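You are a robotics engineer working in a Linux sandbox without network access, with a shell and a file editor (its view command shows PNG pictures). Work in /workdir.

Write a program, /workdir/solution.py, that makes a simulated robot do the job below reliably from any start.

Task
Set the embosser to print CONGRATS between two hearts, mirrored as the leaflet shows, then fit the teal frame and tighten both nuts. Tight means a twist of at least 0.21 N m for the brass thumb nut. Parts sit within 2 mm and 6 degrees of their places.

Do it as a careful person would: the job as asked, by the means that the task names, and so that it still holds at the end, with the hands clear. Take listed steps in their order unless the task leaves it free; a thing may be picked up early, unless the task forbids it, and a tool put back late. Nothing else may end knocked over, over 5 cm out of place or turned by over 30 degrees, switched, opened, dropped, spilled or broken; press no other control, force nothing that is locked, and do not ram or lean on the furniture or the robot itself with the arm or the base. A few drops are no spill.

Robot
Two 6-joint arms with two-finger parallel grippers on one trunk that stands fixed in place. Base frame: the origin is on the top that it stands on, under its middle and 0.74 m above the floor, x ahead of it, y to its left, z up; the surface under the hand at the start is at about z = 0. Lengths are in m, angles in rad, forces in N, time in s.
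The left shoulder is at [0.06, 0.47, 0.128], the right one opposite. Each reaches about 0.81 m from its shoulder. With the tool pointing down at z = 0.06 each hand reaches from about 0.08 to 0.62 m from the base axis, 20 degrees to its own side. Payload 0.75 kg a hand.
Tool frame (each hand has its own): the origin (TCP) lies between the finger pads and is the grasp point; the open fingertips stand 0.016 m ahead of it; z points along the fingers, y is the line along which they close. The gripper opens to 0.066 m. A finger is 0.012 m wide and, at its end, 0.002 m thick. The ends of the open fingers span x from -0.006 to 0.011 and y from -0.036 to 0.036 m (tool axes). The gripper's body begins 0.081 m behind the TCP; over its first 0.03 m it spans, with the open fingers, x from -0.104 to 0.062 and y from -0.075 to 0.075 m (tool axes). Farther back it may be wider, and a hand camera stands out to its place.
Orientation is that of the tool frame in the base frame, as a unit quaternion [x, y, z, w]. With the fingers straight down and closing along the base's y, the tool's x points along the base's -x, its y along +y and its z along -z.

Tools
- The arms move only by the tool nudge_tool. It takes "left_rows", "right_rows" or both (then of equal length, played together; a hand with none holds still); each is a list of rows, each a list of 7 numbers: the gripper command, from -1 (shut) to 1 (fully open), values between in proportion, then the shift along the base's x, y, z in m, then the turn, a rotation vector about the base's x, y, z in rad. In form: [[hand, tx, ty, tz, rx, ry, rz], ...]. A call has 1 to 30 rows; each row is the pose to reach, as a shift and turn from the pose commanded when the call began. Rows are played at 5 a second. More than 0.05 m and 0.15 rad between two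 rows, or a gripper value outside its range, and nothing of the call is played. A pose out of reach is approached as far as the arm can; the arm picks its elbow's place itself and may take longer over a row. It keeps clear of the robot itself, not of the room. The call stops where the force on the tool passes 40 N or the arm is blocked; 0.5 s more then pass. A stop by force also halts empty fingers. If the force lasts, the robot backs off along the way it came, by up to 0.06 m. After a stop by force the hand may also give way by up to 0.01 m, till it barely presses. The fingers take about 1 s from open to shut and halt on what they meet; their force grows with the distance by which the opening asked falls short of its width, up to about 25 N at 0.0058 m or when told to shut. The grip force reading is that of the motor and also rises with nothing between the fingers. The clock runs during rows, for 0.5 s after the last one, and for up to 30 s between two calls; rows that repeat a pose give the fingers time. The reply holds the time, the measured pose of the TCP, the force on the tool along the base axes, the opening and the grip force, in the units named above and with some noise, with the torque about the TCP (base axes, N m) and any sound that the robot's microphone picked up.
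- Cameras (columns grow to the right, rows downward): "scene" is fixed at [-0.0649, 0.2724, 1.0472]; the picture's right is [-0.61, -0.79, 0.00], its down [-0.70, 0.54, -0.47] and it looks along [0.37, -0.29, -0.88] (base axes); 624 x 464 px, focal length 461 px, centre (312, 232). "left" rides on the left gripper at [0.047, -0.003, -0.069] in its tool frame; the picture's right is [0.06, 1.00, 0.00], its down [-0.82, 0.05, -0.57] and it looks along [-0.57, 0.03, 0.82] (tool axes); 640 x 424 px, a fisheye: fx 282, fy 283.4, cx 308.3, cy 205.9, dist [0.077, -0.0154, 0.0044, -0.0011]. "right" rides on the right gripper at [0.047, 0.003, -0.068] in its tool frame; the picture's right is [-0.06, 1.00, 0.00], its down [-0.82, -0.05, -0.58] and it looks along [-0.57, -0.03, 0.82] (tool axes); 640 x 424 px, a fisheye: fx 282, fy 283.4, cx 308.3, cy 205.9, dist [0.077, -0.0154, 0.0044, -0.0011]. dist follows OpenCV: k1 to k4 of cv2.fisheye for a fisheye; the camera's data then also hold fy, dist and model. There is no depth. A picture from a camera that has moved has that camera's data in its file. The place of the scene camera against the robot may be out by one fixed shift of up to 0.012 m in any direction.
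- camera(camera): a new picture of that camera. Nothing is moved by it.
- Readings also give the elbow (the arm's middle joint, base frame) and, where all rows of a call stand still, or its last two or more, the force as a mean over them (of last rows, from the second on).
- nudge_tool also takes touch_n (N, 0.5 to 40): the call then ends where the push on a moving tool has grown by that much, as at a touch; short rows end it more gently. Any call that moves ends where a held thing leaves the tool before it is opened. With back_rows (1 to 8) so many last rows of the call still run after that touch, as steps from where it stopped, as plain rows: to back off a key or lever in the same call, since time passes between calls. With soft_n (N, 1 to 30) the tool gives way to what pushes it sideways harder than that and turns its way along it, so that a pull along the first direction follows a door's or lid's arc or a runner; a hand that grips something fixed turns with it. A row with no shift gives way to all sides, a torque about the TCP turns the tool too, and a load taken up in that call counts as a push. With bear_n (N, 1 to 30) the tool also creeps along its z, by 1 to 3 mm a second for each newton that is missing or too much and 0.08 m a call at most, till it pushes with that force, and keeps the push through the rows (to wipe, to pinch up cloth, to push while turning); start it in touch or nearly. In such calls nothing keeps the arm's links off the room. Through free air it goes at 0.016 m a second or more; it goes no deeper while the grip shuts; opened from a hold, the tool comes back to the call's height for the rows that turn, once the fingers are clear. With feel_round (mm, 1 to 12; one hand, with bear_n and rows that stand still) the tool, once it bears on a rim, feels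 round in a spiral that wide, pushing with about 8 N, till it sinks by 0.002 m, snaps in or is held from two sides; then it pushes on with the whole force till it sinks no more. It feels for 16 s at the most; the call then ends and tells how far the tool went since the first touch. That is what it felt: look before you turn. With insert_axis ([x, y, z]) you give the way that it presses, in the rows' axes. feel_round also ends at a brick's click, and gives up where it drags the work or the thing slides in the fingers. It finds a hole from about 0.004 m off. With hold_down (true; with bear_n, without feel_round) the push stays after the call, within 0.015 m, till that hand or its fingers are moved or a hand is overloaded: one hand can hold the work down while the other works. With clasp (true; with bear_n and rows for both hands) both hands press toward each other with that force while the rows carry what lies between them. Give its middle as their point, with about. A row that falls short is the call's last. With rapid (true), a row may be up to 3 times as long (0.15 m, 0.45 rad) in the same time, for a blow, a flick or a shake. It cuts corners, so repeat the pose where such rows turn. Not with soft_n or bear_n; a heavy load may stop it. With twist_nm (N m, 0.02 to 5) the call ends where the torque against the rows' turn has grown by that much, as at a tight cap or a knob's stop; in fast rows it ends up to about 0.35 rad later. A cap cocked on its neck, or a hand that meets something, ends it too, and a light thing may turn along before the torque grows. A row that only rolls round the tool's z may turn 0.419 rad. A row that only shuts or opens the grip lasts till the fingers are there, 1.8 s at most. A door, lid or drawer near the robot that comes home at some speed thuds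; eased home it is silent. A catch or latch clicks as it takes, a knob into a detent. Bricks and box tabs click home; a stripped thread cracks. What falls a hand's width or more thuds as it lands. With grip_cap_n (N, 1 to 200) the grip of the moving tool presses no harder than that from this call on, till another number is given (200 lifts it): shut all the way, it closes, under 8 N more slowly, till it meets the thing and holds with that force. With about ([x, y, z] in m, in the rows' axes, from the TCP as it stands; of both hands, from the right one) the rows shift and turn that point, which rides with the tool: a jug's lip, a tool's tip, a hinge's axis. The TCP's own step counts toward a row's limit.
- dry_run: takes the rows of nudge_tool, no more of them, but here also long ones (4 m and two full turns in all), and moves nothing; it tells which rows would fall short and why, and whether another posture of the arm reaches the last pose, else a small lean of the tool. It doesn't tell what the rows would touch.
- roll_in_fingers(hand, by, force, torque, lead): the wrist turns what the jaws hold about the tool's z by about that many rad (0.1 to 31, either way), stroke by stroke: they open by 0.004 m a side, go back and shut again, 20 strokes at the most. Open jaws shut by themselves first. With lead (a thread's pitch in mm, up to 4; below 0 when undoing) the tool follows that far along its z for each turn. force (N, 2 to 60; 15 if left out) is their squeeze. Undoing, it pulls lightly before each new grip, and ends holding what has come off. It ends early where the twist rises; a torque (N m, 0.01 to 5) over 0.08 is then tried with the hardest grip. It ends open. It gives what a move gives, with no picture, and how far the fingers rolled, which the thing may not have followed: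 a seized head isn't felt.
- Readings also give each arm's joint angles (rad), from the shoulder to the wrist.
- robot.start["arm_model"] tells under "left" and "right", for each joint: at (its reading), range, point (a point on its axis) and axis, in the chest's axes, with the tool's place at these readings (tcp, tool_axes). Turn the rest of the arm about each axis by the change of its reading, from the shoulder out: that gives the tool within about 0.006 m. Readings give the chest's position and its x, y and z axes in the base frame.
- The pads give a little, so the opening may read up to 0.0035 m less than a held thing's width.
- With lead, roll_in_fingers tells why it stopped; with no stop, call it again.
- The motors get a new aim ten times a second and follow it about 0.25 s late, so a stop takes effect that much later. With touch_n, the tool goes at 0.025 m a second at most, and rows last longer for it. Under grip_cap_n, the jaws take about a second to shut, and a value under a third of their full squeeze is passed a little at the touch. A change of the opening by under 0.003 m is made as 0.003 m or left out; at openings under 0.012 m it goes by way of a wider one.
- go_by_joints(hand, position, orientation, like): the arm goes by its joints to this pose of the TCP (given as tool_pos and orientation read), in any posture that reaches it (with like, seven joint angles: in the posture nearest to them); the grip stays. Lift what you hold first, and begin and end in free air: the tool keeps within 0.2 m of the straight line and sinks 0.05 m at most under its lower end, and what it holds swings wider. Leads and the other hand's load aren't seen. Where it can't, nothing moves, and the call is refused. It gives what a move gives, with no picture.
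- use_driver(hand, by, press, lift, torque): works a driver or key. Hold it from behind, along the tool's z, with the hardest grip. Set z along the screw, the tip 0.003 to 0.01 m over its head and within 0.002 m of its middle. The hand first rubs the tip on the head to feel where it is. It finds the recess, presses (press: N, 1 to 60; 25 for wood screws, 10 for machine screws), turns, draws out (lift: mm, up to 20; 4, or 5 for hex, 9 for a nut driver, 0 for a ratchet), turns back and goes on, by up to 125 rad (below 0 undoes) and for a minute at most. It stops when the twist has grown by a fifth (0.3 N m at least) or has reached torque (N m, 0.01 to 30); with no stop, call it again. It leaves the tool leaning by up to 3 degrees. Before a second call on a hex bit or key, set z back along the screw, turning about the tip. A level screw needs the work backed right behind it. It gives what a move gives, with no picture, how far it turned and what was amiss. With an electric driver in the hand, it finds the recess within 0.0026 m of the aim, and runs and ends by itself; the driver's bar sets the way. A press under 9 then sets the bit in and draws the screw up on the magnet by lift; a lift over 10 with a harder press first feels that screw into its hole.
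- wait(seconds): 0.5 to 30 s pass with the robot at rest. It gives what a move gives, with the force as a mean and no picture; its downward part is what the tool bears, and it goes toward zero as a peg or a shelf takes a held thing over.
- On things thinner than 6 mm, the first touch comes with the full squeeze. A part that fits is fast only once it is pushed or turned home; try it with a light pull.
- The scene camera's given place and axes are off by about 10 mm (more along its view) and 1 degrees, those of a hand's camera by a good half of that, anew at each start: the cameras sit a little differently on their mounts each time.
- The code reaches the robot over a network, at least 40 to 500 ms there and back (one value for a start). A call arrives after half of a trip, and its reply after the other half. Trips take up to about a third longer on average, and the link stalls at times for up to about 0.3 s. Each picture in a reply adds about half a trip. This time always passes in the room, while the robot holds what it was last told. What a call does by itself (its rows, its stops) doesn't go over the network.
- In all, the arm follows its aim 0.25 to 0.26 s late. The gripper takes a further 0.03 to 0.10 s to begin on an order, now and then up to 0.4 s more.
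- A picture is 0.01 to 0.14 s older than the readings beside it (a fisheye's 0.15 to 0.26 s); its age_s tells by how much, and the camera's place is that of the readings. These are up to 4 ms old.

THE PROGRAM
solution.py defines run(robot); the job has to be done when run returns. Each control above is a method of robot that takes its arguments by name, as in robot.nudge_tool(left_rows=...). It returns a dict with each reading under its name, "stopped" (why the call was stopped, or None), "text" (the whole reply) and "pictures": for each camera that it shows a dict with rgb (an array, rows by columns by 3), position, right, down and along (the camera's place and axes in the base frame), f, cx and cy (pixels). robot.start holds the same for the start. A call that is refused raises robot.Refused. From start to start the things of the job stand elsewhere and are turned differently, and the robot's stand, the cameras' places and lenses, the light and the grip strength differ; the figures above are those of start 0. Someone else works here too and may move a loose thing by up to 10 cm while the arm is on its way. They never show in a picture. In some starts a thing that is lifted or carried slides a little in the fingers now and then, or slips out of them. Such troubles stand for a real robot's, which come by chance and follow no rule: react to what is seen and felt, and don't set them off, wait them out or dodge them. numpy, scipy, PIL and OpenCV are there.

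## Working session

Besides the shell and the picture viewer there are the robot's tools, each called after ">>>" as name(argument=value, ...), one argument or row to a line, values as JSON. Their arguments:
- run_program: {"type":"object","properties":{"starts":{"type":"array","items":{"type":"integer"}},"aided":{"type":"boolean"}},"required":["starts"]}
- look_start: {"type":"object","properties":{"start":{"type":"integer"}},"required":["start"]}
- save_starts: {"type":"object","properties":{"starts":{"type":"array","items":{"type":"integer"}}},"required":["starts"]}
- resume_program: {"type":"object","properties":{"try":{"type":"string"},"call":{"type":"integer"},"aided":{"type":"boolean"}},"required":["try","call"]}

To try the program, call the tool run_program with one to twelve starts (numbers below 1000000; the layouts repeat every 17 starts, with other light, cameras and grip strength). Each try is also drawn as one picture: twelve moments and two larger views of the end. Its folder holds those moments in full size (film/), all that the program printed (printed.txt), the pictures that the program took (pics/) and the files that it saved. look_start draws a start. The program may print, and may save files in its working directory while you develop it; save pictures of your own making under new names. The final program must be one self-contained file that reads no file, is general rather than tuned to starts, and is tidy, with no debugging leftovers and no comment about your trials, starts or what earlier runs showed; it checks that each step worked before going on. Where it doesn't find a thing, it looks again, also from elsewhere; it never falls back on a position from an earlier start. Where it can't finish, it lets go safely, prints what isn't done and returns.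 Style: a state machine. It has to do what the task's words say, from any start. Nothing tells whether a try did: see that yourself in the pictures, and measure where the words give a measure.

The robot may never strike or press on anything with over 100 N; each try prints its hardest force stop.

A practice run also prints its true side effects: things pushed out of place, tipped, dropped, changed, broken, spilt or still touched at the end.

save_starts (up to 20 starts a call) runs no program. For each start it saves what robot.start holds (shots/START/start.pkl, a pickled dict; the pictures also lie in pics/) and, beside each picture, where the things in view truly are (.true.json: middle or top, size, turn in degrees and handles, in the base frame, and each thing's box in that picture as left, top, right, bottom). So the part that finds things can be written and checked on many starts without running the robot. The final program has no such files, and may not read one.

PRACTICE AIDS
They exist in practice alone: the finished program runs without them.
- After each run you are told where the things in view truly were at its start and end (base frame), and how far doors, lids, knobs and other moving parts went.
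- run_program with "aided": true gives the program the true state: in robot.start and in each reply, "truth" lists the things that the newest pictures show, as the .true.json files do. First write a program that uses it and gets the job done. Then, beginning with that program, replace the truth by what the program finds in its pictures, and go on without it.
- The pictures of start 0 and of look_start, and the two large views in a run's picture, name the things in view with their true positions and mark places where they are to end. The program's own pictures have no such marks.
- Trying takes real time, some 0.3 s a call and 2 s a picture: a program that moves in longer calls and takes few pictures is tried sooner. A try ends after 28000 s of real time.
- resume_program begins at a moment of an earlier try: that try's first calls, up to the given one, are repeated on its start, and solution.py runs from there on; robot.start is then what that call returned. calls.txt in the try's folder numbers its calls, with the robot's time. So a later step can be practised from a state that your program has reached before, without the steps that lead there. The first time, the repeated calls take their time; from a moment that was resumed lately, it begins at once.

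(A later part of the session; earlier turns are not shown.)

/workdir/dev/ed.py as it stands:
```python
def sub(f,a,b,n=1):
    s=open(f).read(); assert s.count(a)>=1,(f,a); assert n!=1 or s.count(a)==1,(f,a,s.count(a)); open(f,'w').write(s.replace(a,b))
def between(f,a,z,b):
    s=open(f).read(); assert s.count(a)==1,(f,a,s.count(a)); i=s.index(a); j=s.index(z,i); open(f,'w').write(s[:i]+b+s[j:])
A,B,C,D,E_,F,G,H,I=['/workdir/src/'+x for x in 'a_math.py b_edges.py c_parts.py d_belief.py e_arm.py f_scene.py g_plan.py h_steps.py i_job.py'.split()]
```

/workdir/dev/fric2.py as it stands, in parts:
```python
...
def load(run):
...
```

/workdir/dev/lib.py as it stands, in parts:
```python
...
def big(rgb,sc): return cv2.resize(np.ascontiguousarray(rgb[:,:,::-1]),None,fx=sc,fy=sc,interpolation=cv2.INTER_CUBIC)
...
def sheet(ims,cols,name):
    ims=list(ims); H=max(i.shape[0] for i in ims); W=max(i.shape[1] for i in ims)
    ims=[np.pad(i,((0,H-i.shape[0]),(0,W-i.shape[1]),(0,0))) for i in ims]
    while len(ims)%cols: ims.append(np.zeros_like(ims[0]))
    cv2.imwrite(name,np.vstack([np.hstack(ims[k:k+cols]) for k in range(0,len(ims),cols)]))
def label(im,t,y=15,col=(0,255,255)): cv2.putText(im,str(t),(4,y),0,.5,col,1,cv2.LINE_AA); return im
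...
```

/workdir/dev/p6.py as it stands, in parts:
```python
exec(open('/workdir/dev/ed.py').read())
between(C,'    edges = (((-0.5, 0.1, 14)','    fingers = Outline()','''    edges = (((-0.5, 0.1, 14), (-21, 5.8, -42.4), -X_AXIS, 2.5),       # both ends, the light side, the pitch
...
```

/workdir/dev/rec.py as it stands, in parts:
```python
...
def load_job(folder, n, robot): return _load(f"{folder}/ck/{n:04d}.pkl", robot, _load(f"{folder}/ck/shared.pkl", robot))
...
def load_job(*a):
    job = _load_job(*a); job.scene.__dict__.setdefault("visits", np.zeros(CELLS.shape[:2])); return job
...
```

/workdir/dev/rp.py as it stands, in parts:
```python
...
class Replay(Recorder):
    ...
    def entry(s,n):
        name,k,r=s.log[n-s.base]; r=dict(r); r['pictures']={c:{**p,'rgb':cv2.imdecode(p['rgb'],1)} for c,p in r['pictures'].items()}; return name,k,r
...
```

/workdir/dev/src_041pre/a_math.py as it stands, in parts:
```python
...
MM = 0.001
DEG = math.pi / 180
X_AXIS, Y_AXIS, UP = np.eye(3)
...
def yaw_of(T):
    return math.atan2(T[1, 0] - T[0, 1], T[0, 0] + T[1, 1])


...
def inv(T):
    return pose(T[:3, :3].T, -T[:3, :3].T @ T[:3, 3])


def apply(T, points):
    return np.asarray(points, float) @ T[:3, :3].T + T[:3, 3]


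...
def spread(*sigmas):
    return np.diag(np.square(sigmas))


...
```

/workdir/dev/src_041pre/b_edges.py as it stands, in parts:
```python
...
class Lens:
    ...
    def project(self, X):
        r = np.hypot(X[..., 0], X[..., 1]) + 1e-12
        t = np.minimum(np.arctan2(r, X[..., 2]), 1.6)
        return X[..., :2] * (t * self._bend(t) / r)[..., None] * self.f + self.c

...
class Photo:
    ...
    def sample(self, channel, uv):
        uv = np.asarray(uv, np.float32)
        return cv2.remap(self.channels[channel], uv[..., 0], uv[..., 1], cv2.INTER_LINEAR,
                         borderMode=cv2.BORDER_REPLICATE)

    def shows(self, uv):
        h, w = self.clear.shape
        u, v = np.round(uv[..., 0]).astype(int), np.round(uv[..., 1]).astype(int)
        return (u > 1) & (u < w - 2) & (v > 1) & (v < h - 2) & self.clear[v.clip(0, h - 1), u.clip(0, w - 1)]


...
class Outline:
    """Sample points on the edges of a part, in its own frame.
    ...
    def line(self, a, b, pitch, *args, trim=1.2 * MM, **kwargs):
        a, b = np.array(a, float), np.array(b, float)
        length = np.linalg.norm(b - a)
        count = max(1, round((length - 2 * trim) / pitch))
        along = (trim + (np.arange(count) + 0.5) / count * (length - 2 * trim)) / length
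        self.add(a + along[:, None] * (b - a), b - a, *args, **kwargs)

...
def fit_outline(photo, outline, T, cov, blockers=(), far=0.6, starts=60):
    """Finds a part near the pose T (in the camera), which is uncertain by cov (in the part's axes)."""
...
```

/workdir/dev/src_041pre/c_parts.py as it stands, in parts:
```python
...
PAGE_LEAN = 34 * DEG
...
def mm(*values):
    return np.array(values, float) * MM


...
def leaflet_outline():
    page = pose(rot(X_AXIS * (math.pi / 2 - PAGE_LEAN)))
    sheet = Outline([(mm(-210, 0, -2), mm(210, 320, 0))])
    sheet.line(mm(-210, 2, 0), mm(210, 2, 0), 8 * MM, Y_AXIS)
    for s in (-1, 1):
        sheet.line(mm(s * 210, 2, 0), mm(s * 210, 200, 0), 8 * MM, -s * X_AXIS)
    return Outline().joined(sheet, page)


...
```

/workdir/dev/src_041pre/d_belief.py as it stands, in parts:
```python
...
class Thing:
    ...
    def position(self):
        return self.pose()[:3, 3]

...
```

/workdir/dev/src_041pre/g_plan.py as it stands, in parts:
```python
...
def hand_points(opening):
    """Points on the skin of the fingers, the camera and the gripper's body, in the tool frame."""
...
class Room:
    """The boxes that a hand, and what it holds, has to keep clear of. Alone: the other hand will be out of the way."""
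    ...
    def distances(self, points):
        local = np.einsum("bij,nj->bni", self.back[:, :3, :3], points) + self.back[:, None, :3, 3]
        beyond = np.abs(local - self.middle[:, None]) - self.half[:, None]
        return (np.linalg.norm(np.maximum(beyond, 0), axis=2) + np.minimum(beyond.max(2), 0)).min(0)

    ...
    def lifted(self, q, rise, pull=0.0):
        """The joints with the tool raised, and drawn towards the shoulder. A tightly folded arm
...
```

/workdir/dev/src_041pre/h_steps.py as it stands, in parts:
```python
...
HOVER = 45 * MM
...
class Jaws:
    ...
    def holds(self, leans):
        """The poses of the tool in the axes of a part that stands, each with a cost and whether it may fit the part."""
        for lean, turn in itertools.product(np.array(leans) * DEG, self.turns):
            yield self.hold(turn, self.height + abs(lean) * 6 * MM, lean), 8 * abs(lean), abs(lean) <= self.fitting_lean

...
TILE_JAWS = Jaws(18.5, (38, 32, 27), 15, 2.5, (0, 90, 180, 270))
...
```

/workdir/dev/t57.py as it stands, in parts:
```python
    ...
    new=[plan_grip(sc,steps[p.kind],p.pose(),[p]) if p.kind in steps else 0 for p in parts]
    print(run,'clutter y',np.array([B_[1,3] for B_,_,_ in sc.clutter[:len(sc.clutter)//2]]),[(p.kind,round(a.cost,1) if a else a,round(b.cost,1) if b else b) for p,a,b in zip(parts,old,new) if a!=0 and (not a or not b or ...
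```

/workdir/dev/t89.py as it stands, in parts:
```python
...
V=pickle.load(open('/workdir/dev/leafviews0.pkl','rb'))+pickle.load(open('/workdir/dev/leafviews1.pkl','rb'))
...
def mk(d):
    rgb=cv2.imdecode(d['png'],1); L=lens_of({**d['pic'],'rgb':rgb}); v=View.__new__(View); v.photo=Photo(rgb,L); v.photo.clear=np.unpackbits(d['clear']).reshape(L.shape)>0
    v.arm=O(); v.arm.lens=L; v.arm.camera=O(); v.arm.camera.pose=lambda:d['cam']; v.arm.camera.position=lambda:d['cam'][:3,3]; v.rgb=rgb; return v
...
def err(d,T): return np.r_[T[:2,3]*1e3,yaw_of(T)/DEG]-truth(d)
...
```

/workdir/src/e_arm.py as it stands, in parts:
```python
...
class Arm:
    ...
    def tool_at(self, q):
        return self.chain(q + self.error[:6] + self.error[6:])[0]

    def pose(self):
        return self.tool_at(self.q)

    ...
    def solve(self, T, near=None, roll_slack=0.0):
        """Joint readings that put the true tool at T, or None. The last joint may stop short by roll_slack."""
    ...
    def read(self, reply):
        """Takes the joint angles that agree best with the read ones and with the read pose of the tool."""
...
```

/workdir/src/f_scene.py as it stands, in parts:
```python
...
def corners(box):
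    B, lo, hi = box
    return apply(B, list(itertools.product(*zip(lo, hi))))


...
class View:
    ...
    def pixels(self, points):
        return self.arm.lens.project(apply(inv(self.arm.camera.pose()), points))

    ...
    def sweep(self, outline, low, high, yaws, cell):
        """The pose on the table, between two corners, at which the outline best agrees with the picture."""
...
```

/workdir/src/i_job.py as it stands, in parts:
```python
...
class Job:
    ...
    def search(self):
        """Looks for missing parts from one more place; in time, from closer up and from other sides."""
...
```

```bash
cd /workdir; python3 - <<'E'
exec(open('dev/ed.py').read())
sub(C,"""    sheet = Outline([(mm(-210, 0, -2), mm(210, 320, 0))])
    sheet.line(mm(-210, 2, 0), mm(210, 2, 0), 8 * MM, Y_AXIS)
    for s in (-1, 1):
        sheet.line(mm(s * 210, 2, 0), mm(s * 210, 200, 0), 8 * MM, -s * X_AXIS)
""","""    sheet = Outline([(mm(-213, 0, -2), mm(213, 320, 0))])
    sheet.line(mm(-213, 2, 0), mm(213, 2, 0), 8 * MM, Y_AXIS)
    for s in (-1, 1):
        sheet.line(mm(s * 213, 2, 0), mm(s * 213, 200, 0), 8 * MM, -s * X_AXIS)
""")
E
cat > dev/t90.py <<'E'
exec(open('/workdir/dev/t89.py').read().split("if __name__")[0])
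import time
def contrast(view,T):
    points=mm(*itertools.product(range(-200,201,10),(-34,-23,-12,8,16),(0,))).reshape(-1,5,3); points[...,2]=np.maximum(points[...,1],0)/math.tan(PAGE_LEAN)
    uv=view.pixels(apply(T,points)); light=view.photo.sample('light',uv)[view.photo.shows(uv).all(1)]
    return np.median(light[:,3:].min(1)-light[:,:3].max(1)) if len(light)>5 else -1
o=leaflet_outline(); rows=[]
for d in V[int(sys.argv[1])::2]:
    if not d['early'] and (d['n']//2)%3: continue
    v=mk(d); behind=max(d['rail'][0,3],d['frame'][0,3])+.025; t=time.time()
    for x in behind+np.arange(5)*.03:
        T=v.sweep(o,(x,-.45),(x+.03,.15),np.arange(-102,-77,2)*DEG,4*MM)
        f=fit_outline(v.photo,o,inv(d['cam'])@T,2*spread(*mm(8,4,1),.03,.002,.02),starts=300)
        if f: P=d['cam']@f.T; rows.append((d['run'],d['n'],d['early'],f.count,f.share,contrast(v,T),contrast(v,P),np.sum((np.abs(f.rows[:,0])>.2125)&(f.error<1)),*err(d,P),time.time()-t))
pickle.dump(rows,open(f'/tmp/rows{sys.argv[1]}.pkl','wb'))
E
export OMP_NUM_THREADS=1 OPENBLAS_NUM_THREADS=1; time (python3 dev/t90.py 0 & python3 dev/t90.py 1; wait); cat > dev/t91.py <<'E'
import pickle,numpy as np
np.set_printoptions(precision=2,suppress=True,linewidth=200)
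R=pickle.load(open('/tmp/rows0.pkl','rb'))+pickle.load(open('/tmp/rows1.pkl','rb'))
A=np.array([r[1:] for r in R],float) # n early count share c0 c1 side ex ey eyaw t
ok=(A[:,2]>45)&(A[:,3]>.6); good=(abs(A[:,7])<18)&(abs(A[:,8])<30)&(abs(A[:,9])<7)
print(len(A),ok.sum(),(ok&good).sum(),'t',A[:,10].max())
for c in (4,5):
    print('good c',np.percentile(A[ok&good,c],[0,1,5,25,50,100])); print('bad c',np.sort(A[ok&~good,c])[-15:], (ok&~good).sum())
for r,a,o,g in zip(R,A,ok,good):
    if o and (g and a[5]<.08 or not g and a[5]>0.02): print(r[0],g,a)
E
python3 dev/t91.py
```

```text
1592 320 276 t 1.8990235328674316
good c [-1.   -1.    0.04  0.17  0.22  0.33]
bad c [0.17 0.17 0.18 0.18 0.18 0.19 0.2  0.21 0.21 0.21 0.21 0.21 0.21 0.22 0.25] 44
good c [-1.   -1.    0.12  0.18  0.22  0.31]
bad c [0.17 0.18 0.18 0.18 0.18 0.19 0.19 0.19 0.2  0.2  0.2  0.2  0.2  0.24 0.25] 44
035_start68 False [ 3.    1.   51.    0.71  0.12  0.12  3.   16.24 37.18 -5.27  0.34]
036_start85 False [ 3.    1.   53.    0.75  0.12  0.11  4.   15.41 35.22 -4.94  0.32]
037_start104 False [ 30.     0.    46.     1.     0.17   0.17   0.     2.2  -37.55  -0.05   0.17]
041_start120 False [  3.     1.    46.     0.66   0.1    0.1    1.    -5.   -79.82  -2.58   0.11]
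035_start81 False [ 24.     0.    52.     0.61   0.07   0.05  20.   -44.24 -15.65   1.31   0.24]
036_start87 False [  3.     1.    57.     0.93   0.17   0.18  20.    -8.34 114.5    0.59   0.13]
036_start87 False [  3.     1.    57.     0.93   0.18   0.18  20.    -8.3  114.49   0.58   0.27]
037_start103 False [   3.      1.     47.      0.64    0.12    0.11    7.      1.15 -129.35   -1.09    0.17]
037_start103 False [  7.     0.    48.     0.89   0.21   0.2    5.     5.51 -31.59  -0.53   0.31]
037_start103 False [  7.     0.    52.     0.85   0.1    0.24   7.    18.67 -35.52  -0.51   0.47]
037_start103 False [  24.      0.     64.      0.63    0.21    0.19   25.     -0.57 -135.38   -0.58    0.16]
037_start103 False [ 24.     0.    78.     0.96   0.21   0.2   29.     5.64 -31.39  -0.39   0.3 ]
037_start113 False [  5.     1.    54.     0.9    0.21   0.2   18.     3.04 -90.89   1.87   0.52]
041_start117 True [19.    0.   52.    1.   -1.   -1.   24.    1.39  2.   -0.28  0.18]
041_start117 True [19.    0.   51.    1.   -1.   -1.   24.    1.42  1.99 -0.3   0.35]
035_start79 False [   3.      1.     47.      0.87    0.15    0.13   17.     15.28 -107.07    0.45    0.44]
036_start100 True [19.    0.   52.    1.   -1.   -1.   24.    1.13  4.05 -0.13  0.17]
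036_start100 True [19.    0.   52.    1.   -1.   -1.   24.    1.2   4.05 -0.15  0.33]
036_start100 False [19.    0.   49.    0.71  0.02  0.03 24.   83.9  13.34 -1.22  0.95]
036_start97 False [  7.     1.    50.     0.94   0.2    0.2   25.    18.14 -16.04  -4.98   0.16]
036_start97 False [  7.     1.    50.     0.94   0.21   0.19  25.    19.13 -16.25  -5.33   0.31]
036_start97 False [  7.     1.    49.     0.92   0.11   0.19  25.    20.65 -16.41  -5.78   0.44]
037_start108 False [  3.     1.    51.     0.88   0.18   0.17  17.   -11.38 -96.43   0.     0.12]
035_start69 False [  24.      0.     66.      0.67    0.21    0.2    26.     -1.76 -133.27   -0.14    0.15]
035_start84 False [  3.     1.    47.     0.92   0.18   0.18  20.    12.5  114.12  -1.8    0.43]
036_start96 False [   5.      1.     53.      0.91    0.19    0.18   19.     13.06 -107.06    0.54    0.42]
037_start105 False [ 3.    1.   49.    0.79  0.03  0.11 24.   19.87 19.23  0.73  0.52]
037_start105 False [ 24.     0.    46.     0.85   0.25   0.25  12.    -0.1  106.57   0.14   0.17]
037_start113 False [  3.     1.    54.     0.93   0.16   0.15  20.    -7.81 -90.49   1.11   0.38]
041_start119 False [  3.     1.    60.     0.71   0.1    0.09  20.    22.35 106.22  -5.03   0.34]
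real	2m16.421s
user	4m11.427s
sys	0m0.913s
```

```bash
cd /workdir; cat > dev/t92.py <<'E'
exec(open('/workdir/dev/t89.py').read().split("if __name__")[0])
import time
def contrast(view,f):
    rows=f.rows; P=apply(f.T,rows[:,None,:3]+mm(-30,-20,-10,8,16)[:,None]*rows[:,None,6:9])
    uv=view.arm.lens.project(P); light=view.photo.sample('raw',uv); c=light[:,3:].min(1)-light[:,:3].max(1)
    side=np.abs(rows[:,0])>.2125
    return [np.median(c[m&(f.error<1)]) if (m&(f.error<1)).any() else -1 for m in (~side,side)]
o=leaflet_outline(); rows=[]
for d in V[int(sys.argv[1])::2]:
    v=mk(d); behind=max(d['rail'][0,3],d['frame'][0,3])+.025; t=time.time()
    v.photo.channels['raw']=v.photo.channels['light']=cv2.morphologyEx(v.photo.channels['light'],cv2.MORPH_CLOSE,np.ones((21,21)))
    T=v.sweep(o,(behind,-.45),(behind+.15,.15),np.arange(-102,-77,2)*DEG,4*MM)
    f=fit_outline(v.photo,o,inv(d['cam'])@T,2*spread(*mm(8,4,1),.03,.002,.02),starts=300)
    if f: P=d['cam']@f.T; rows.append((d['run'],d['n'],d['early'],f.count,f.share,*contrast(v,f),np.sum((np.abs(f.rows[:,0])>.2125)&(f.error<1)),*err(d,P),time.time()-t))
pickle.dump(rows,open(f'/tmp/rows{sys.argv[1]}.pkl','wb'))
E
export OMP_NUM_THREADS=1 OPENBLAS_NUM_THREADS=1; time (python3 dev/t92.py 0 & python3 dev/t92.py 1; wait); cat > dev/t91.py <<'E'
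import pickle,numpy as np,collections
np.set_printoptions(precision=2,suppress=True,linewidth=200)
R=pickle.load(open('/tmp/rows0.pkl','rb'))+pickle.load(open('/tmp/rows1.pkl','rb'))
A=np.array([r[1:] for r in R],float) # n early count share cfoot cside side ex ey eyaw t
ok=(A[:,2]>35)&(A[:,3]>.6)&(A[:,6]>=10); good=(abs(A[:,7])<25)&(abs(A[:,8])<40)&(abs(A[:,9])<7)
print(len(A),ok.sum(),(ok&good).sum(),'t',A[:,10].max())
for c in (4,5,6,2,3):
    print(c,'good',np.percentile(A[ok&good,c],[0,1,5,25,50,100]),'bad',np.sort(A[ok&~good,c])[-10:], (ok&~good).sum())
acc=ok&(A[:,4]>.06)&(A[:,5]>.06)
print('accepted',acc.sum(),'early runs with one',len({r[0] for r,a,k in zip(R,A,acc) if k and a[1]}),'of',len({r[0] for r in R}))
for r,a,o,g in zip(R,A,acc,good):
    if o and not g: print(r[0],g,a)
E
python3 dev/t91.py
```

```text
765 445 440 t 0.5467252731323242
4 good [0.09 0.1  0.12 0.15 0.18 0.28] bad [0.   0.   0.01 0.02 0.21] 5
5 good [-0.82 -0.74  0.17  0.26  0.3   0.97] bad [0.25 0.25 0.28 0.28 0.3 ] 5
6 good [10. 10. 11. 16. 20. 45.] bad [11. 24. 24. 24. 24.] 5
2 good [36.  36.  37.  47.  57.5 96. ] bad [37. 39. 40. 40. 51.] 5
3 good [0.7  0.82 0.92 0.98 1.   1.  ] bad [0.62 0.62 0.63 0.64 0.98] 5
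accepted 433 early runs with one 41 of 48
036_start97 False [ 15.     0.    51.     0.98   0.21   0.28  11.    27.92 -35.35  -6.57   0.13]
real	1m43.737s
user	3m9.288s
sys	0m0.949s
```

```bash
cd /workdir; cat > dev/t93.py <<'E'
exec(open('/workdir/dev/rp.py').read().split("if __name__")[0])
np.set_printoptions(precision=3)
for run in ('041_start121','037_start104','036_start87','040_start104'):
    tr=open(f'/workdir/runs/{run}/trace.txt').read(); m=re.search(r'(\d+) t=\d+ choose tile 3.*\n(?:.*\n)*?(\d+) t=\d+ choose tile 3 \(O\) \w+\n(?!.*carry)',tr)
    k=int(re.search(r'(\d+) t=\d+ choose',tr)[1]); job=load_job('/workdir/runs/'+run,k,None); sc=job.scene
    N=[p for p in sc.parts if p.kind=='N'][0]
    print(run,'N',N.position(),'leaflet',sc.leaflet.position(),[l for l in tr.split('\n') if 'grip' in l][3:5])
    for B,lo,hi in sc.clutter: c=corners((B,lo,hi)); print('    ',B[:2,3],round(yaw_of(B)/DEG),(hi-lo),'x',c[:,0].min().round(3),c[:,0].max().round(3),'y',c[:,1].min().round(3))
E
python3 dev/t93.py; tail -22 runs/041_start121/trace.txt | cut -c1-150
```

```text
041_start121 N [ 0.56   0.094 -0.   ] leaflet [ 0.556 -0.2    0.004] []
     [0.454 0.245] 89 [0.151 0.125 0.115] x 0.39 0.517 y 0.169
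     [0.454 0.245] 90 [0.33  0.12  0.135] x 0.394 0.514 y 0.315
     [0.471 0.235] 1 [0.167 0.13  0.115] x 0.387 0.555 y 0.169
     [0.471 0.235] 90 [0.33  0.12  0.135] x 0.411 0.531 y 0.305
     [0.422 0.214] 3 [0.098 0.096 0.115] x 0.37 0.473 y 0.164
     [0.422 0.214] 90 [0.33  0.12  0.135] x 0.362 0.482 y 0.284
037_start104 N [0.56  0.095 0.   ] leaflet [ 0.556 -0.2    0.004] ['   grip left [561.2  95.4   0. ] direct False cost 18.7 open 0.038 q [0.66, 1.01, 0.62, 0.0, 1.28, -0.02] cpu 0.7', '   grip right [334.9  -6.    0. ] direct True cost 0.2 open 0.038 q [1.03, 0.76, 1.08, -0.04, 1.35, -1.35] cpu 0.1']
     [0.453 0.245] 89 [0.151 0.124 0.115] x 0.39 0.516 y 0.169
     [0.453 0.245] 90 [0.33  0.12  0.135] x 0.393 0.513 y 0.315
     [0.47  0.233] 4 [0.174 0.126 0.115] x 0.379 0.562 y 0.164
     [0.47  0.233] 90 [0.33  0.12  0.135] x 0.41 0.53 y 0.303
     [0.422 0.211] 3 [0.098 0.088 0.115] x 0.371 0.473 y 0.164
     [0.422 0.211] 90 [0.33  0.12  0.135] x 0.362 0.482 y 0.281
036_start87 N [0.559 0.094 0.   ] leaflet [ 0.554 -0.2    0.004] ['   grip left [560.8  94.3   0. ] direct False cost 16.5 open 0.038 q [0.66, 1.01, 0.62, 0.01, 1.28, -0.05] cpu 0.8', '   grip right [335.8  -4.1   0. ] direct True cost 0.2 open 0.038 q [1.03, 0.77, 1.06, -0.04, 1.36, -1.36] cpu 0.1']
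     [0.453 0.244] 89 [0.154 0.125 0.115] x 0.39 0.516 y 0.166
     [0.453 0.244] 90 [0.33  0.12  0.135] x 0.393 0.513 y 0.314
     [0.477 0.217] 21 [0.201 0.098 0.115] x 0.366 0.589 y 0.135
     [0.477 0.217] 90 [0.33  0.12  0.135] x 0.417 0.537 y 0.287
     [0.421 0.209] 3 [0.096 0.087 0.115] x 0.37 0.471 y 0.163
     [0.421 0.209] 90 [0.33  0.12  0.135] x 0.361 0.481 y 0.279
040_start104 N [ 0.561  0.095 -0.   ] leaflet [ 0.557 -0.202  0.003] ['   grip left [305.1 -38.4  13.9] direct False cost 15.1 open 0.046 q [1.31, 0.57, 1.58, -0.69, 0.63, -1.87] cpu 0.3', '   grip left [305.6 -38.9  13.9] direct False cost 16.4 open 0.046 q [1.16, 0.82, 0.97, -0.0, 1.32, -2.5] cpu 0.1']
     [0.454 0.245] 89 [0.151 0.125 0.115] x 0.391 0.518 y 0.169
     [0.454 0.245] 90 [0.33  0.12  0.135] x 0.394 0.514 y 0.315
     [0.471 0.236] 1 [0.169 0.131 0.115] x 0.386 0.557 y 0.169
     [0.471 0.236] 90 [0.33  0.12  0.135] x 0.411 0.531 y 0.306
     [0.422 0.211] 2 [0.097 0.087 0.115] x 0.372 0.472 y 0.165
     [0.422 0.211] 90 [0.33  0.12  0.135] x 0.362 0.482 y 0.281
   turn 95 [17.] got [ 0.2 12.7  0.2 -0.1 -4.8  0.2] at [ 0.9 -0.3  4.7  6.6  2.8  0.8]
   turn 96 [7.9] got [-0.7  8.2 -0.4 -1.1  3.1 -0. ] at [-0.5  0.4  1.3 13.4 11.1  0.8]
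96 t=220 release tile 3 (O) right
   turn 97 [3.7] got [-0.3  1.2  0.2  0.6 -2.7 -0.3] at [-0.2  0.1  0.7 12.9  9.8  0.4]
99 t=226 verify tile 3 (O) right
   pic 100 right rail:113/113 frame:83/86 C:78/84 ♥:64/68 O:101/112 parts ♥[A]TPEGRnnSN
   done True [ 0.1 -0.1 -0.2 -0.5 -0.9 -2.7]
100 t=226 choose tile 3 (O) right
100 t=226 choose tile 4 (N) right
100 t=226 search tile 4 (N) right
   pic 103 left rail:16/16! parts ♥ATPEGRn[n][S][N]
103 t=240 choose tile 4 (N) left
103 t=240 choose tile 4 (N) left
103 t=240 search tile 4 (N) left
   pic 105 left rail:12/12! frame:10/10! parts ♥ATPEGRnn[S][N]
105 t=243 choose tile 4 (N) left
105 t=243 choose tile 4 (N) left
105 t=243 search tile 4 (N) left
   pic 107 left rail:17/17! parts ♥ATPEGRn[n][S][N]
107 t=246 choose tile 4 (N) left
107 t=246 choose tile 4 (N) left
107 t=246 finish tile 4 (N) left
```

```bash
cd /workdir; cat > dev/t93.py <<'E'
exec(open('/workdir/dev/rp.py').read().split("if __name__")[0])
np.set_printoptions(precision=3)
run='041_start121'; R=Replay(run); job=load_job('/workdir/runs/'+run,107,R); sc=job.scene
N=[p for p in sc.parts if p.kind=='N'][0]; print(N.position(),yaw_of(N.pose())/DEG, [(p.kind,p.position()[:2]) for p in sc.parts if p is not N and np.linalg.norm(p.position()-N.position())<.12])
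for arm in sc.arms:
    room=Room(sc,arm,[N],alone=True)
    for lean in (0,12,-12,23,-23,34,-34,42,-42):
        for turn,(hold,e,f) in zip((0,90,180,270),TILE_JAWS.holds([lean])):
            q=arm.solve(N.pose()@hold,roll_slack=.13)
            if q is None: continue
            desc=np.linspace(room.lifted(q,HOVER),q,4); o=[]
            for op in (.038,.027):
                best=(9,)
                for i,j in enumerate(desc):
                    T=arm.tool_at(j); hp=hand_points(op); P=apply(T,hp); d=room.distances(P); k=d.argmin()
                    local=np.einsum("bij,j->bi",room.back[:,:3,:3],P[k])+room.back[:,:3,3]; be=np.abs(local-room.middle)-room.half; b=(np.linalg.norm(np.maximum(be,0),axis=1)+np.minimum(be.max(1),0)).argmin()
                    best=min(best,(round(d[k]*1e3,1),i,(hp[k]*1e3).round().tolist(),(P[k]*1e3).round().tolist(),(room.half[b]*2e3).round().tolist()))
                o.append(best)
            print(arm.side,lean,turn,'q3 %.2f'%q[2],o[0],o[1][0])
sheet([label(big(list(R.entry(n)[2]['pictures'].values())[0]['rgb'],1),n) for n in (30,32,103,107)],2,'/workdir/dev/a.png')
E
python3 dev/t93.py | sed 's/np.float64//g'
```

```text
[0.562 0.096 0.   ] -41.79578755332713 [('nut', array([0.507, 0.064])), ('S', array([0.464, 0.098]))]
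left 12 180 q3 0.68 ((-29.3), 3, [-104.0, -35.0, -81.0], [500.0, 208.0, 86.0], [167.0, 130.0, 115.0]) -29.3
left -12 0 q3 0.61 ((-2.8), 3, [62.0, 35.0, -81.0], [527.0, 173.0, 95.0], [167.0, 130.0, 115.0]) -2.8
left 23 180 q3 1.07 ((-43.8), 3, [-104.0, -35.0, -81.0], [489.0, 214.0, 62.0], [167.0, 130.0, 115.0]) -43.8
left -23 0 q3 1.03 ((-12.0), 3, [62.0, 35.0, -81.0], [517.0, 182.0, 80.0], [167.0, 130.0, 115.0]) -12.0
left 34 180 q3 1.33 ((-50.7), 3, [-104.0, -35.0, -115.0], [466.0, 228.0, 64.0], [167.0, 130.0, 115.0]) -50.7
left -34 0 q3 1.30 ((-24.4), 3, [62.0, 35.0, -115.0], [495.0, 202.0, 91.0], [167.0, 130.0, 115.0]) -24.4
left 42 180 q3 1.47 ((-57.4), 2, [-104.0, -35.0, -115.0], [463.0, 231.0, 57.0], [167.0, 130.0, 115.0]) -57.4
left -42 0 q3 1.45 ((-37.8), 3, [62.0, 35.0, -115.0], [489.0, 208.0, 74.0], [167.0, 130.0, 115.0]) -37.8
```

View /workdir/dev/a.png

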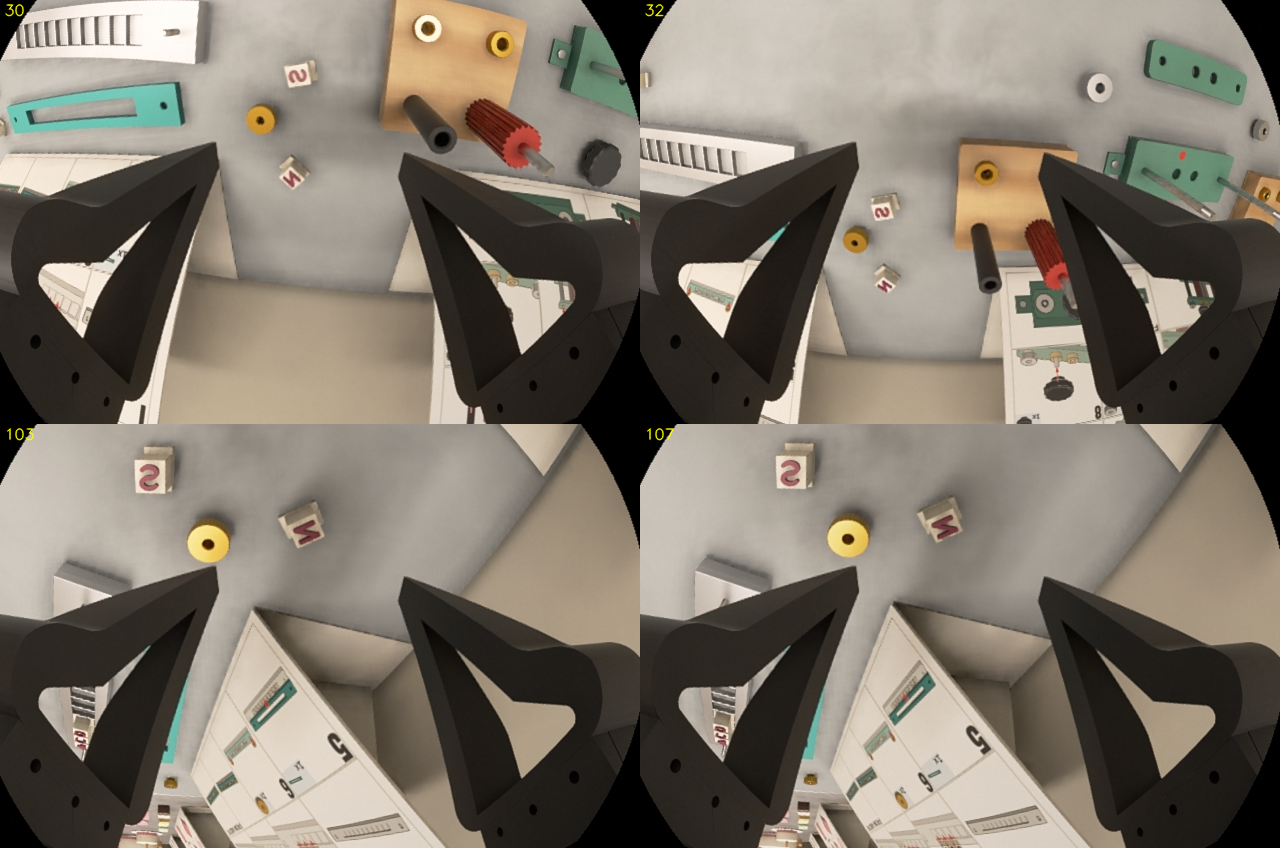

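```bash
cd /workdir; cat > dev/t94.py <<'E'
exec(open('/workdir/dev/t89.py').read().split("if __name__")[0])
ST={}
for f in sorted(glob.glob('/workdir/shots/*/pics/*.true.json')):
    s=int(f.split('/')[3]); d=json.load(open(f)); d=d if isinstance(d,list) else d.get('things',d)
    for t in d:
        if t['name'] in ('spacer sleeve','brass bush','drive roller'): ST.setdefault(s%17,{})[t['name'],*t['centre'][:2]]=t['size']
if __name__=='__main__':
    print({k:sorted(v) for k,v in ST.items() if k in (2,5,7)}, ST[2])
    ims=[]
    for d in V:
        if d['run'] not in ('041_start121','036_start87') or d['side']!='left': continue
        v=mk(d); im=big(v.rgb,1); val=cv2.GaussianBlur(v.photo.channels['yellow'],(0,0),.8)
        m=((val>.33)&v.photo.clear).astype(np.uint8); cs,_=cv2.findContours(m,cv2.RETR_LIST,cv2.CHAIN_APPROX_NONE); cv2.drawContours(im,cs,-1,(255,0,0),1)
        ims.append(label(im[:,200:],d['run']+' %d'%d['n']))
    sheet(ims[1:4]+ims[6:9],3,'/workdir/dev/a.png')
E
python3 dev/t94.py
```

```text
{2: [('brass bush', 0.417, 0.184), ('spacer sleeve', 0.479, 0.184)]} {('spacer sleeve', 0.479, 0.184): [0.018, 0.018, 0.08], ('brass bush', 0.417, 0.184): [0.021, 0.021, 0.016]}
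```

View /workdir/dev/a.png

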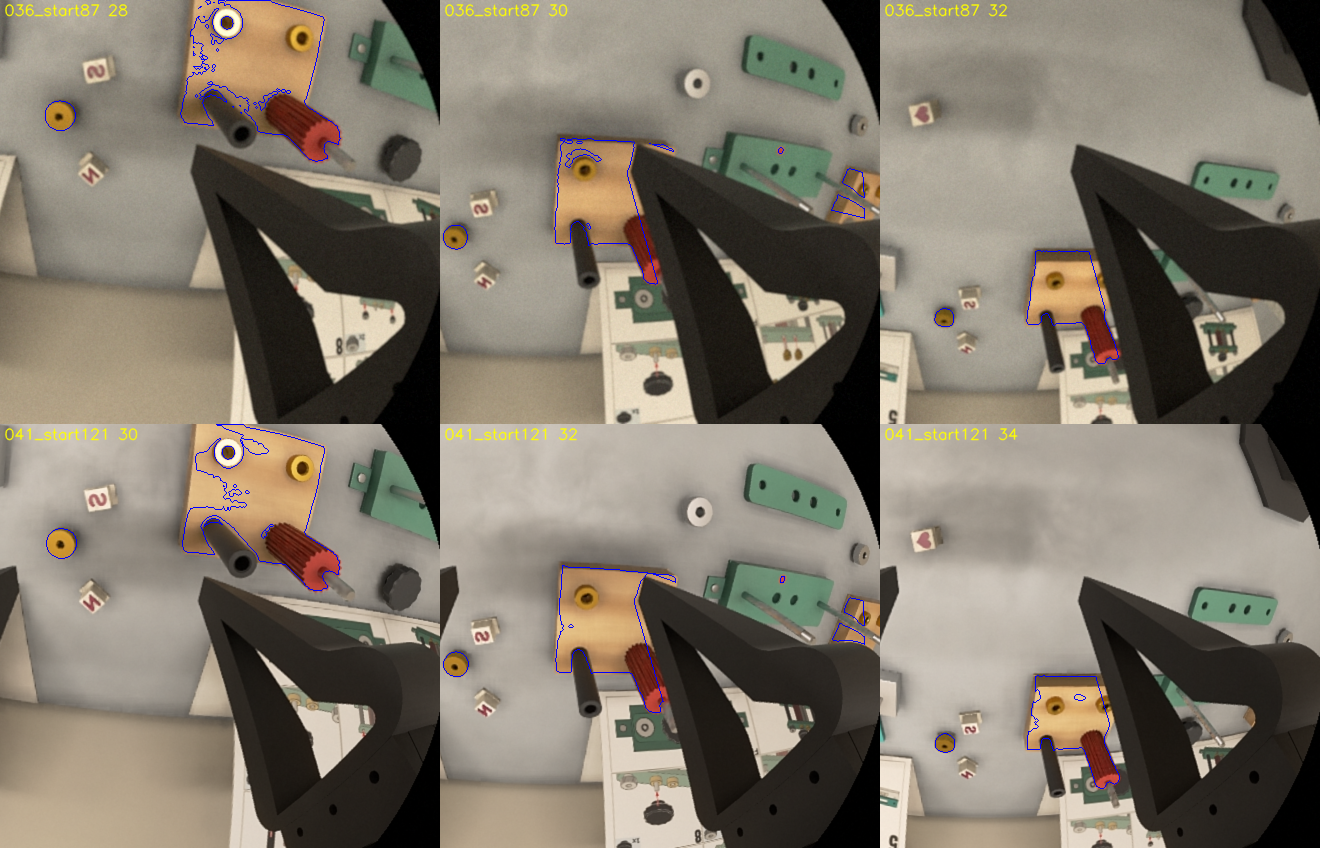

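```bash
cd /workdir; cat > dev/t95.py <<'E'
exec(open('/workdir/dev/t89.py').read().split("if __name__")[0])
o=[]
for d in V:
    if d['side']!='left' or int(d['run'].split('start')[1])%17 not in (2,15,6) : continue
    v=mk(d); ye=cv2.GaussianBlur(v.photo.channels['yellow'],(0,0),.8); m=(ye>.33)&v.photo.clear; r=v.photo.channels['red'][m]
    if m.sum()>4000: o.append(np.histogram(r,np.arange(-.3,1.21,.1))[0]/m.sum())
print(np.arange(-.3,1.2,.1).round(1)); print((np.array(o)[::4]*100).round().astype(int))
E
python3 dev/t95.py; grep -n "ACROSS\|^BODY" src/*.py | head; cat src/d_belief.py | sed -n 1,87p
```

```text
[-0.3 -0.2 -0.1  0.   0.1  0.2  0.3  0.4  0.5  0.6  0.7  0.8  0.9  1.   1.1]
[[ 0  0  9 14 67  1  0  0  1  2  3  2  0  0  0]
 [ 0  0 12 55 32  1  0  0  0  0  0  0  0  0  0]
 [ 0  0  4 50 25  1  0  1  1  2  7  8  0  0  0]
 [ 0  0  4 53 23  0  0  1  1  2  6  7  1  0  0]
 [ 0  0  4 57 20  1  0  1  1  2  7  7  0  0  0]
 [ 0  0  4 33 43  1  1  1  1  2  5  8  2  0  0]
 [ 0  1  6 27 47  1  1  1  1  1  2  6  4  2  0]
 [ 0  0  3 55 22  0  0  1  1  2  8  6  1  0  0]
 [ 0  0  4 55 22  1  0  1  1  2  7  7  0  0  0]]
src/c_parts.py:12:BODY, ACROSS = 1, 2                     # tags of outline points
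src/c_parts.py:31:        rail.line(mm(s * 161.6, -27.5, 20), mm(s * 161.6, 27.5, 20), 5 * MM, -s * X_AXIS, tag=ACROSS)
src/c_parts.py:36:                      0.15 * UP - s * X_AXIS, tag=ACROSS)
src/c_parts.py:46:                                      ((s * 160, -21.9), (s * 160, 21.9), s * X_AXIS, 4, ACROSS),
src/c_parts.py:48:                                      ((s * 106, -10.55), (s * 106, 10.55), -s * X_AXIS, 4, ACROSS)):
src/f_scene.py:263:        if fit and (fit.share < (share if thing.carrier in self.arms else 0.8) or fit.share_of(ACROSS, 1.0) < 0.5):


# ---------------------------------------------------------------- what is known of every pose

class Belief:
    """A Kalman filter over the arms' joint errors, the cameras' mounts and the poses of the things."""

    def __init__(self):
        self.cov = np.zeros((0, 0))
        self.members = []

    def enrol(self, member, cov):
        member.slot = slice(len(self.cov), len(self.cov) + len(cov))
        self.cov = np.pad(self.cov, (0, len(cov)))
        self.cov[member.slot, member.slot] = cov
        self.members.append(member)

    def fade(self, slot, keep, cov):
        """Keeps a share of what is known of some states, and adds doubt to them."""
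        self.cov[slot] *= keep
        self.cov[:, slot] *= keep
        self.cov[slot, slot] += cov

    def expect(self, thing, camera):
        """The thing's pose in the camera, and how it depends on the states."""
        T = thing.pose()
        return inv(camera.pose()) @ T, adjoint(inv(T)) @ (thing.sensitivity() - camera.sensitivity())

    def absorb(self, thing, camera, fit, blur=1.0):
        trust = min(1.0, 50 / max(fit.count, 1))
        info, pull = trust * fit.info, trust * fit.pull
        back = adjoint(inv(fit.T))
        noise = blur ** 2 * back @ spread(*mm(0.08, 0.08, 0.08), 0.0007, 0.0007, 0.0007) @ back.T
        applied = np.zeros(len(self.cov))
        for _ in range(3):
            T, H = self.expect(thing, camera)
            cross = self.cov @ H.T
            gain = cross @ np.linalg.inv(np.eye(6) + info @ (noise + H @ cross))
            change = gain @ (pull + info @ (pose_to_step(inv(T) @ fit.T) + H @ applied))
            for member in self.members:
                member.correct((change - applied)[member.slot])
            applied = change
        self.cov -= gain @ info @ cross.T
        self.cov = (self.cov + self.cov.T) / 2


class Thing:
    """Something rigid, placed relative to its carrier: the table (None), another thing or an arm."""

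    def __init__(self, belief, kind, outline, local, cov, carrier=None):
        self.belief, self.kind, self.outline = belief, kind, outline
        self.local, self.carrier = local, carrier
        self.quality = 0.0
        belief.enrol(self, cov)

    def pose(self):
        return self.local if self.carrier is None else self.carrier.pose() @ self.local

    def position(self):
        return self.pose()[:3, 3]

    def boxes(self):
        return moved_boxes(self.outline.boxes, self.pose())

    def sensitivity(self):
        S = np.zeros((6, len(self.belief.cov))) if self.carrier is None else self.carrier.sensitivity()
        S[:, self.slot] = adjoint(self.pose())
        return S

    def correct(self, step):
        self.local = self.local @ step_to_pose(step)

    def put(self, T, cov, carrier=None):
        """Forgets where it was: it is now at about T in the base frame, and rides on the carrier."""
        self.local, self.carrier = (T if carrier is None else inv(carrier.pose()) @ T), carrier
        self.belief.fade(self.slot, 0, cov)

    def doubt(self, cov):
        self.belief.fade(self.slot, 1, cov)


def on_table(shift_sigma, turn_sigma):
    return spread(shift_sigma, shift_sigma, 0.1 * MM, 0.001, 0.001, turn_sigma)


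def anyhow(shift_sigma, turn_sigma):
    return spread(*[shift_sigma] * 3, *[turn_sigma] * 3)
```

```bash
cd /workdir; python3 - <<'E'
import re,glob,collections
c=collections.Counter(); ex=[]
for f in sorted(glob.glob('/workdir/runs/03[5-7]_*/trace.txt')+glob.glob('/workdir/runs/041_*/trace.txt')):
    st=None
    for l in open(f):
        m=re.match(r'\d+ t=\d+ (\w+)',l)
        if m: st=m[1]
        for k,a,b in re.findall(r'(rail|frame):(\d+)/(\d+)!',l):
            if int(b)>50 and int(a)/int(b)<.4: c[f.split('/')[3][-7:],k,st]+=1
print(dict(c))
E
```

```text
{('start72', 'frame', 'relay'): 1, ('start72', 'frame', 'run_down'): 1, ('start82', 'frame', 'relay'): 1, ('start82', 'rail', 'approach'): 1, ('start97', 'rail', 'find_rail'): 3, ('start97', 'frame', 'find_rail'): 1, ('start97', 'rail', 'survey'): 2, ('start97', 'frame', 'survey'): 3, ('start97', 'frame', 'approach'): 3, ('start97', 'rail', 'carry'): 2, ('start98', 'frame', 'approach'): 1, ('tart105', 'frame', 'approach'): 1, ('tart106', 'rail', 'search'): 1, ('tart109', 'frame', 'search'): 1, ('tart113', 'frame', 'search'): 1, ('tart123', 'frame', 'relay'): 1, ('tart125', 'rail', 'relay'): 7, ('tart125', 'frame', 'relay'): 12, ('tart125', 'rail', 'recover'): 10, ('tart125', 'frame', 'recover'): 12}
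```

```bash
cd /workdir && wc -l src/*.py && cat dev/build.sh && cat dev/ed.py
```

```text
   106 src/a_math.py
   224 src/b_edges.py
   196 src/c_parts.py
    87 src/d_belief.py
   316 src/e_arm.py
   508 src/f_scene.py
   121 src/g_plan.py
   191 src/h_steps.py
   516 src/i_job.py
     4 src/z_run.py
  2269 total
#!/bin/bash
# usage: dev/build.sh [extra files appended]
cd /workdir; cat src/*.py "$@" > solution.py; python3 -m py_compile solution.py; rm -rf __pycache__; wc -l solution.py
def sub(f,a,b,n=1):
    s=open(f).read(); assert s.count(a)>=1,(f,a); assert n!=1 or s.count(a)==1,(f,a,s.count(a)); open(f,'w').write(s.replace(a,b))
def between(f,a,z,b):
    s=open(f).read(); assert s.count(a)==1,(f,a,s.count(a)); i=s.index(a); j=s.index(z,i); open(f,'w').write(s[:i]+b+s[j:])
A,B,C,D,E_,F,G,H,I=['/workdir/src/'+x for x in 'a_math.py b_edges.py c_parts.py d_belief.py e_arm.py f_scene.py g_plan.py h_steps.py i_job.py'.split()]
```

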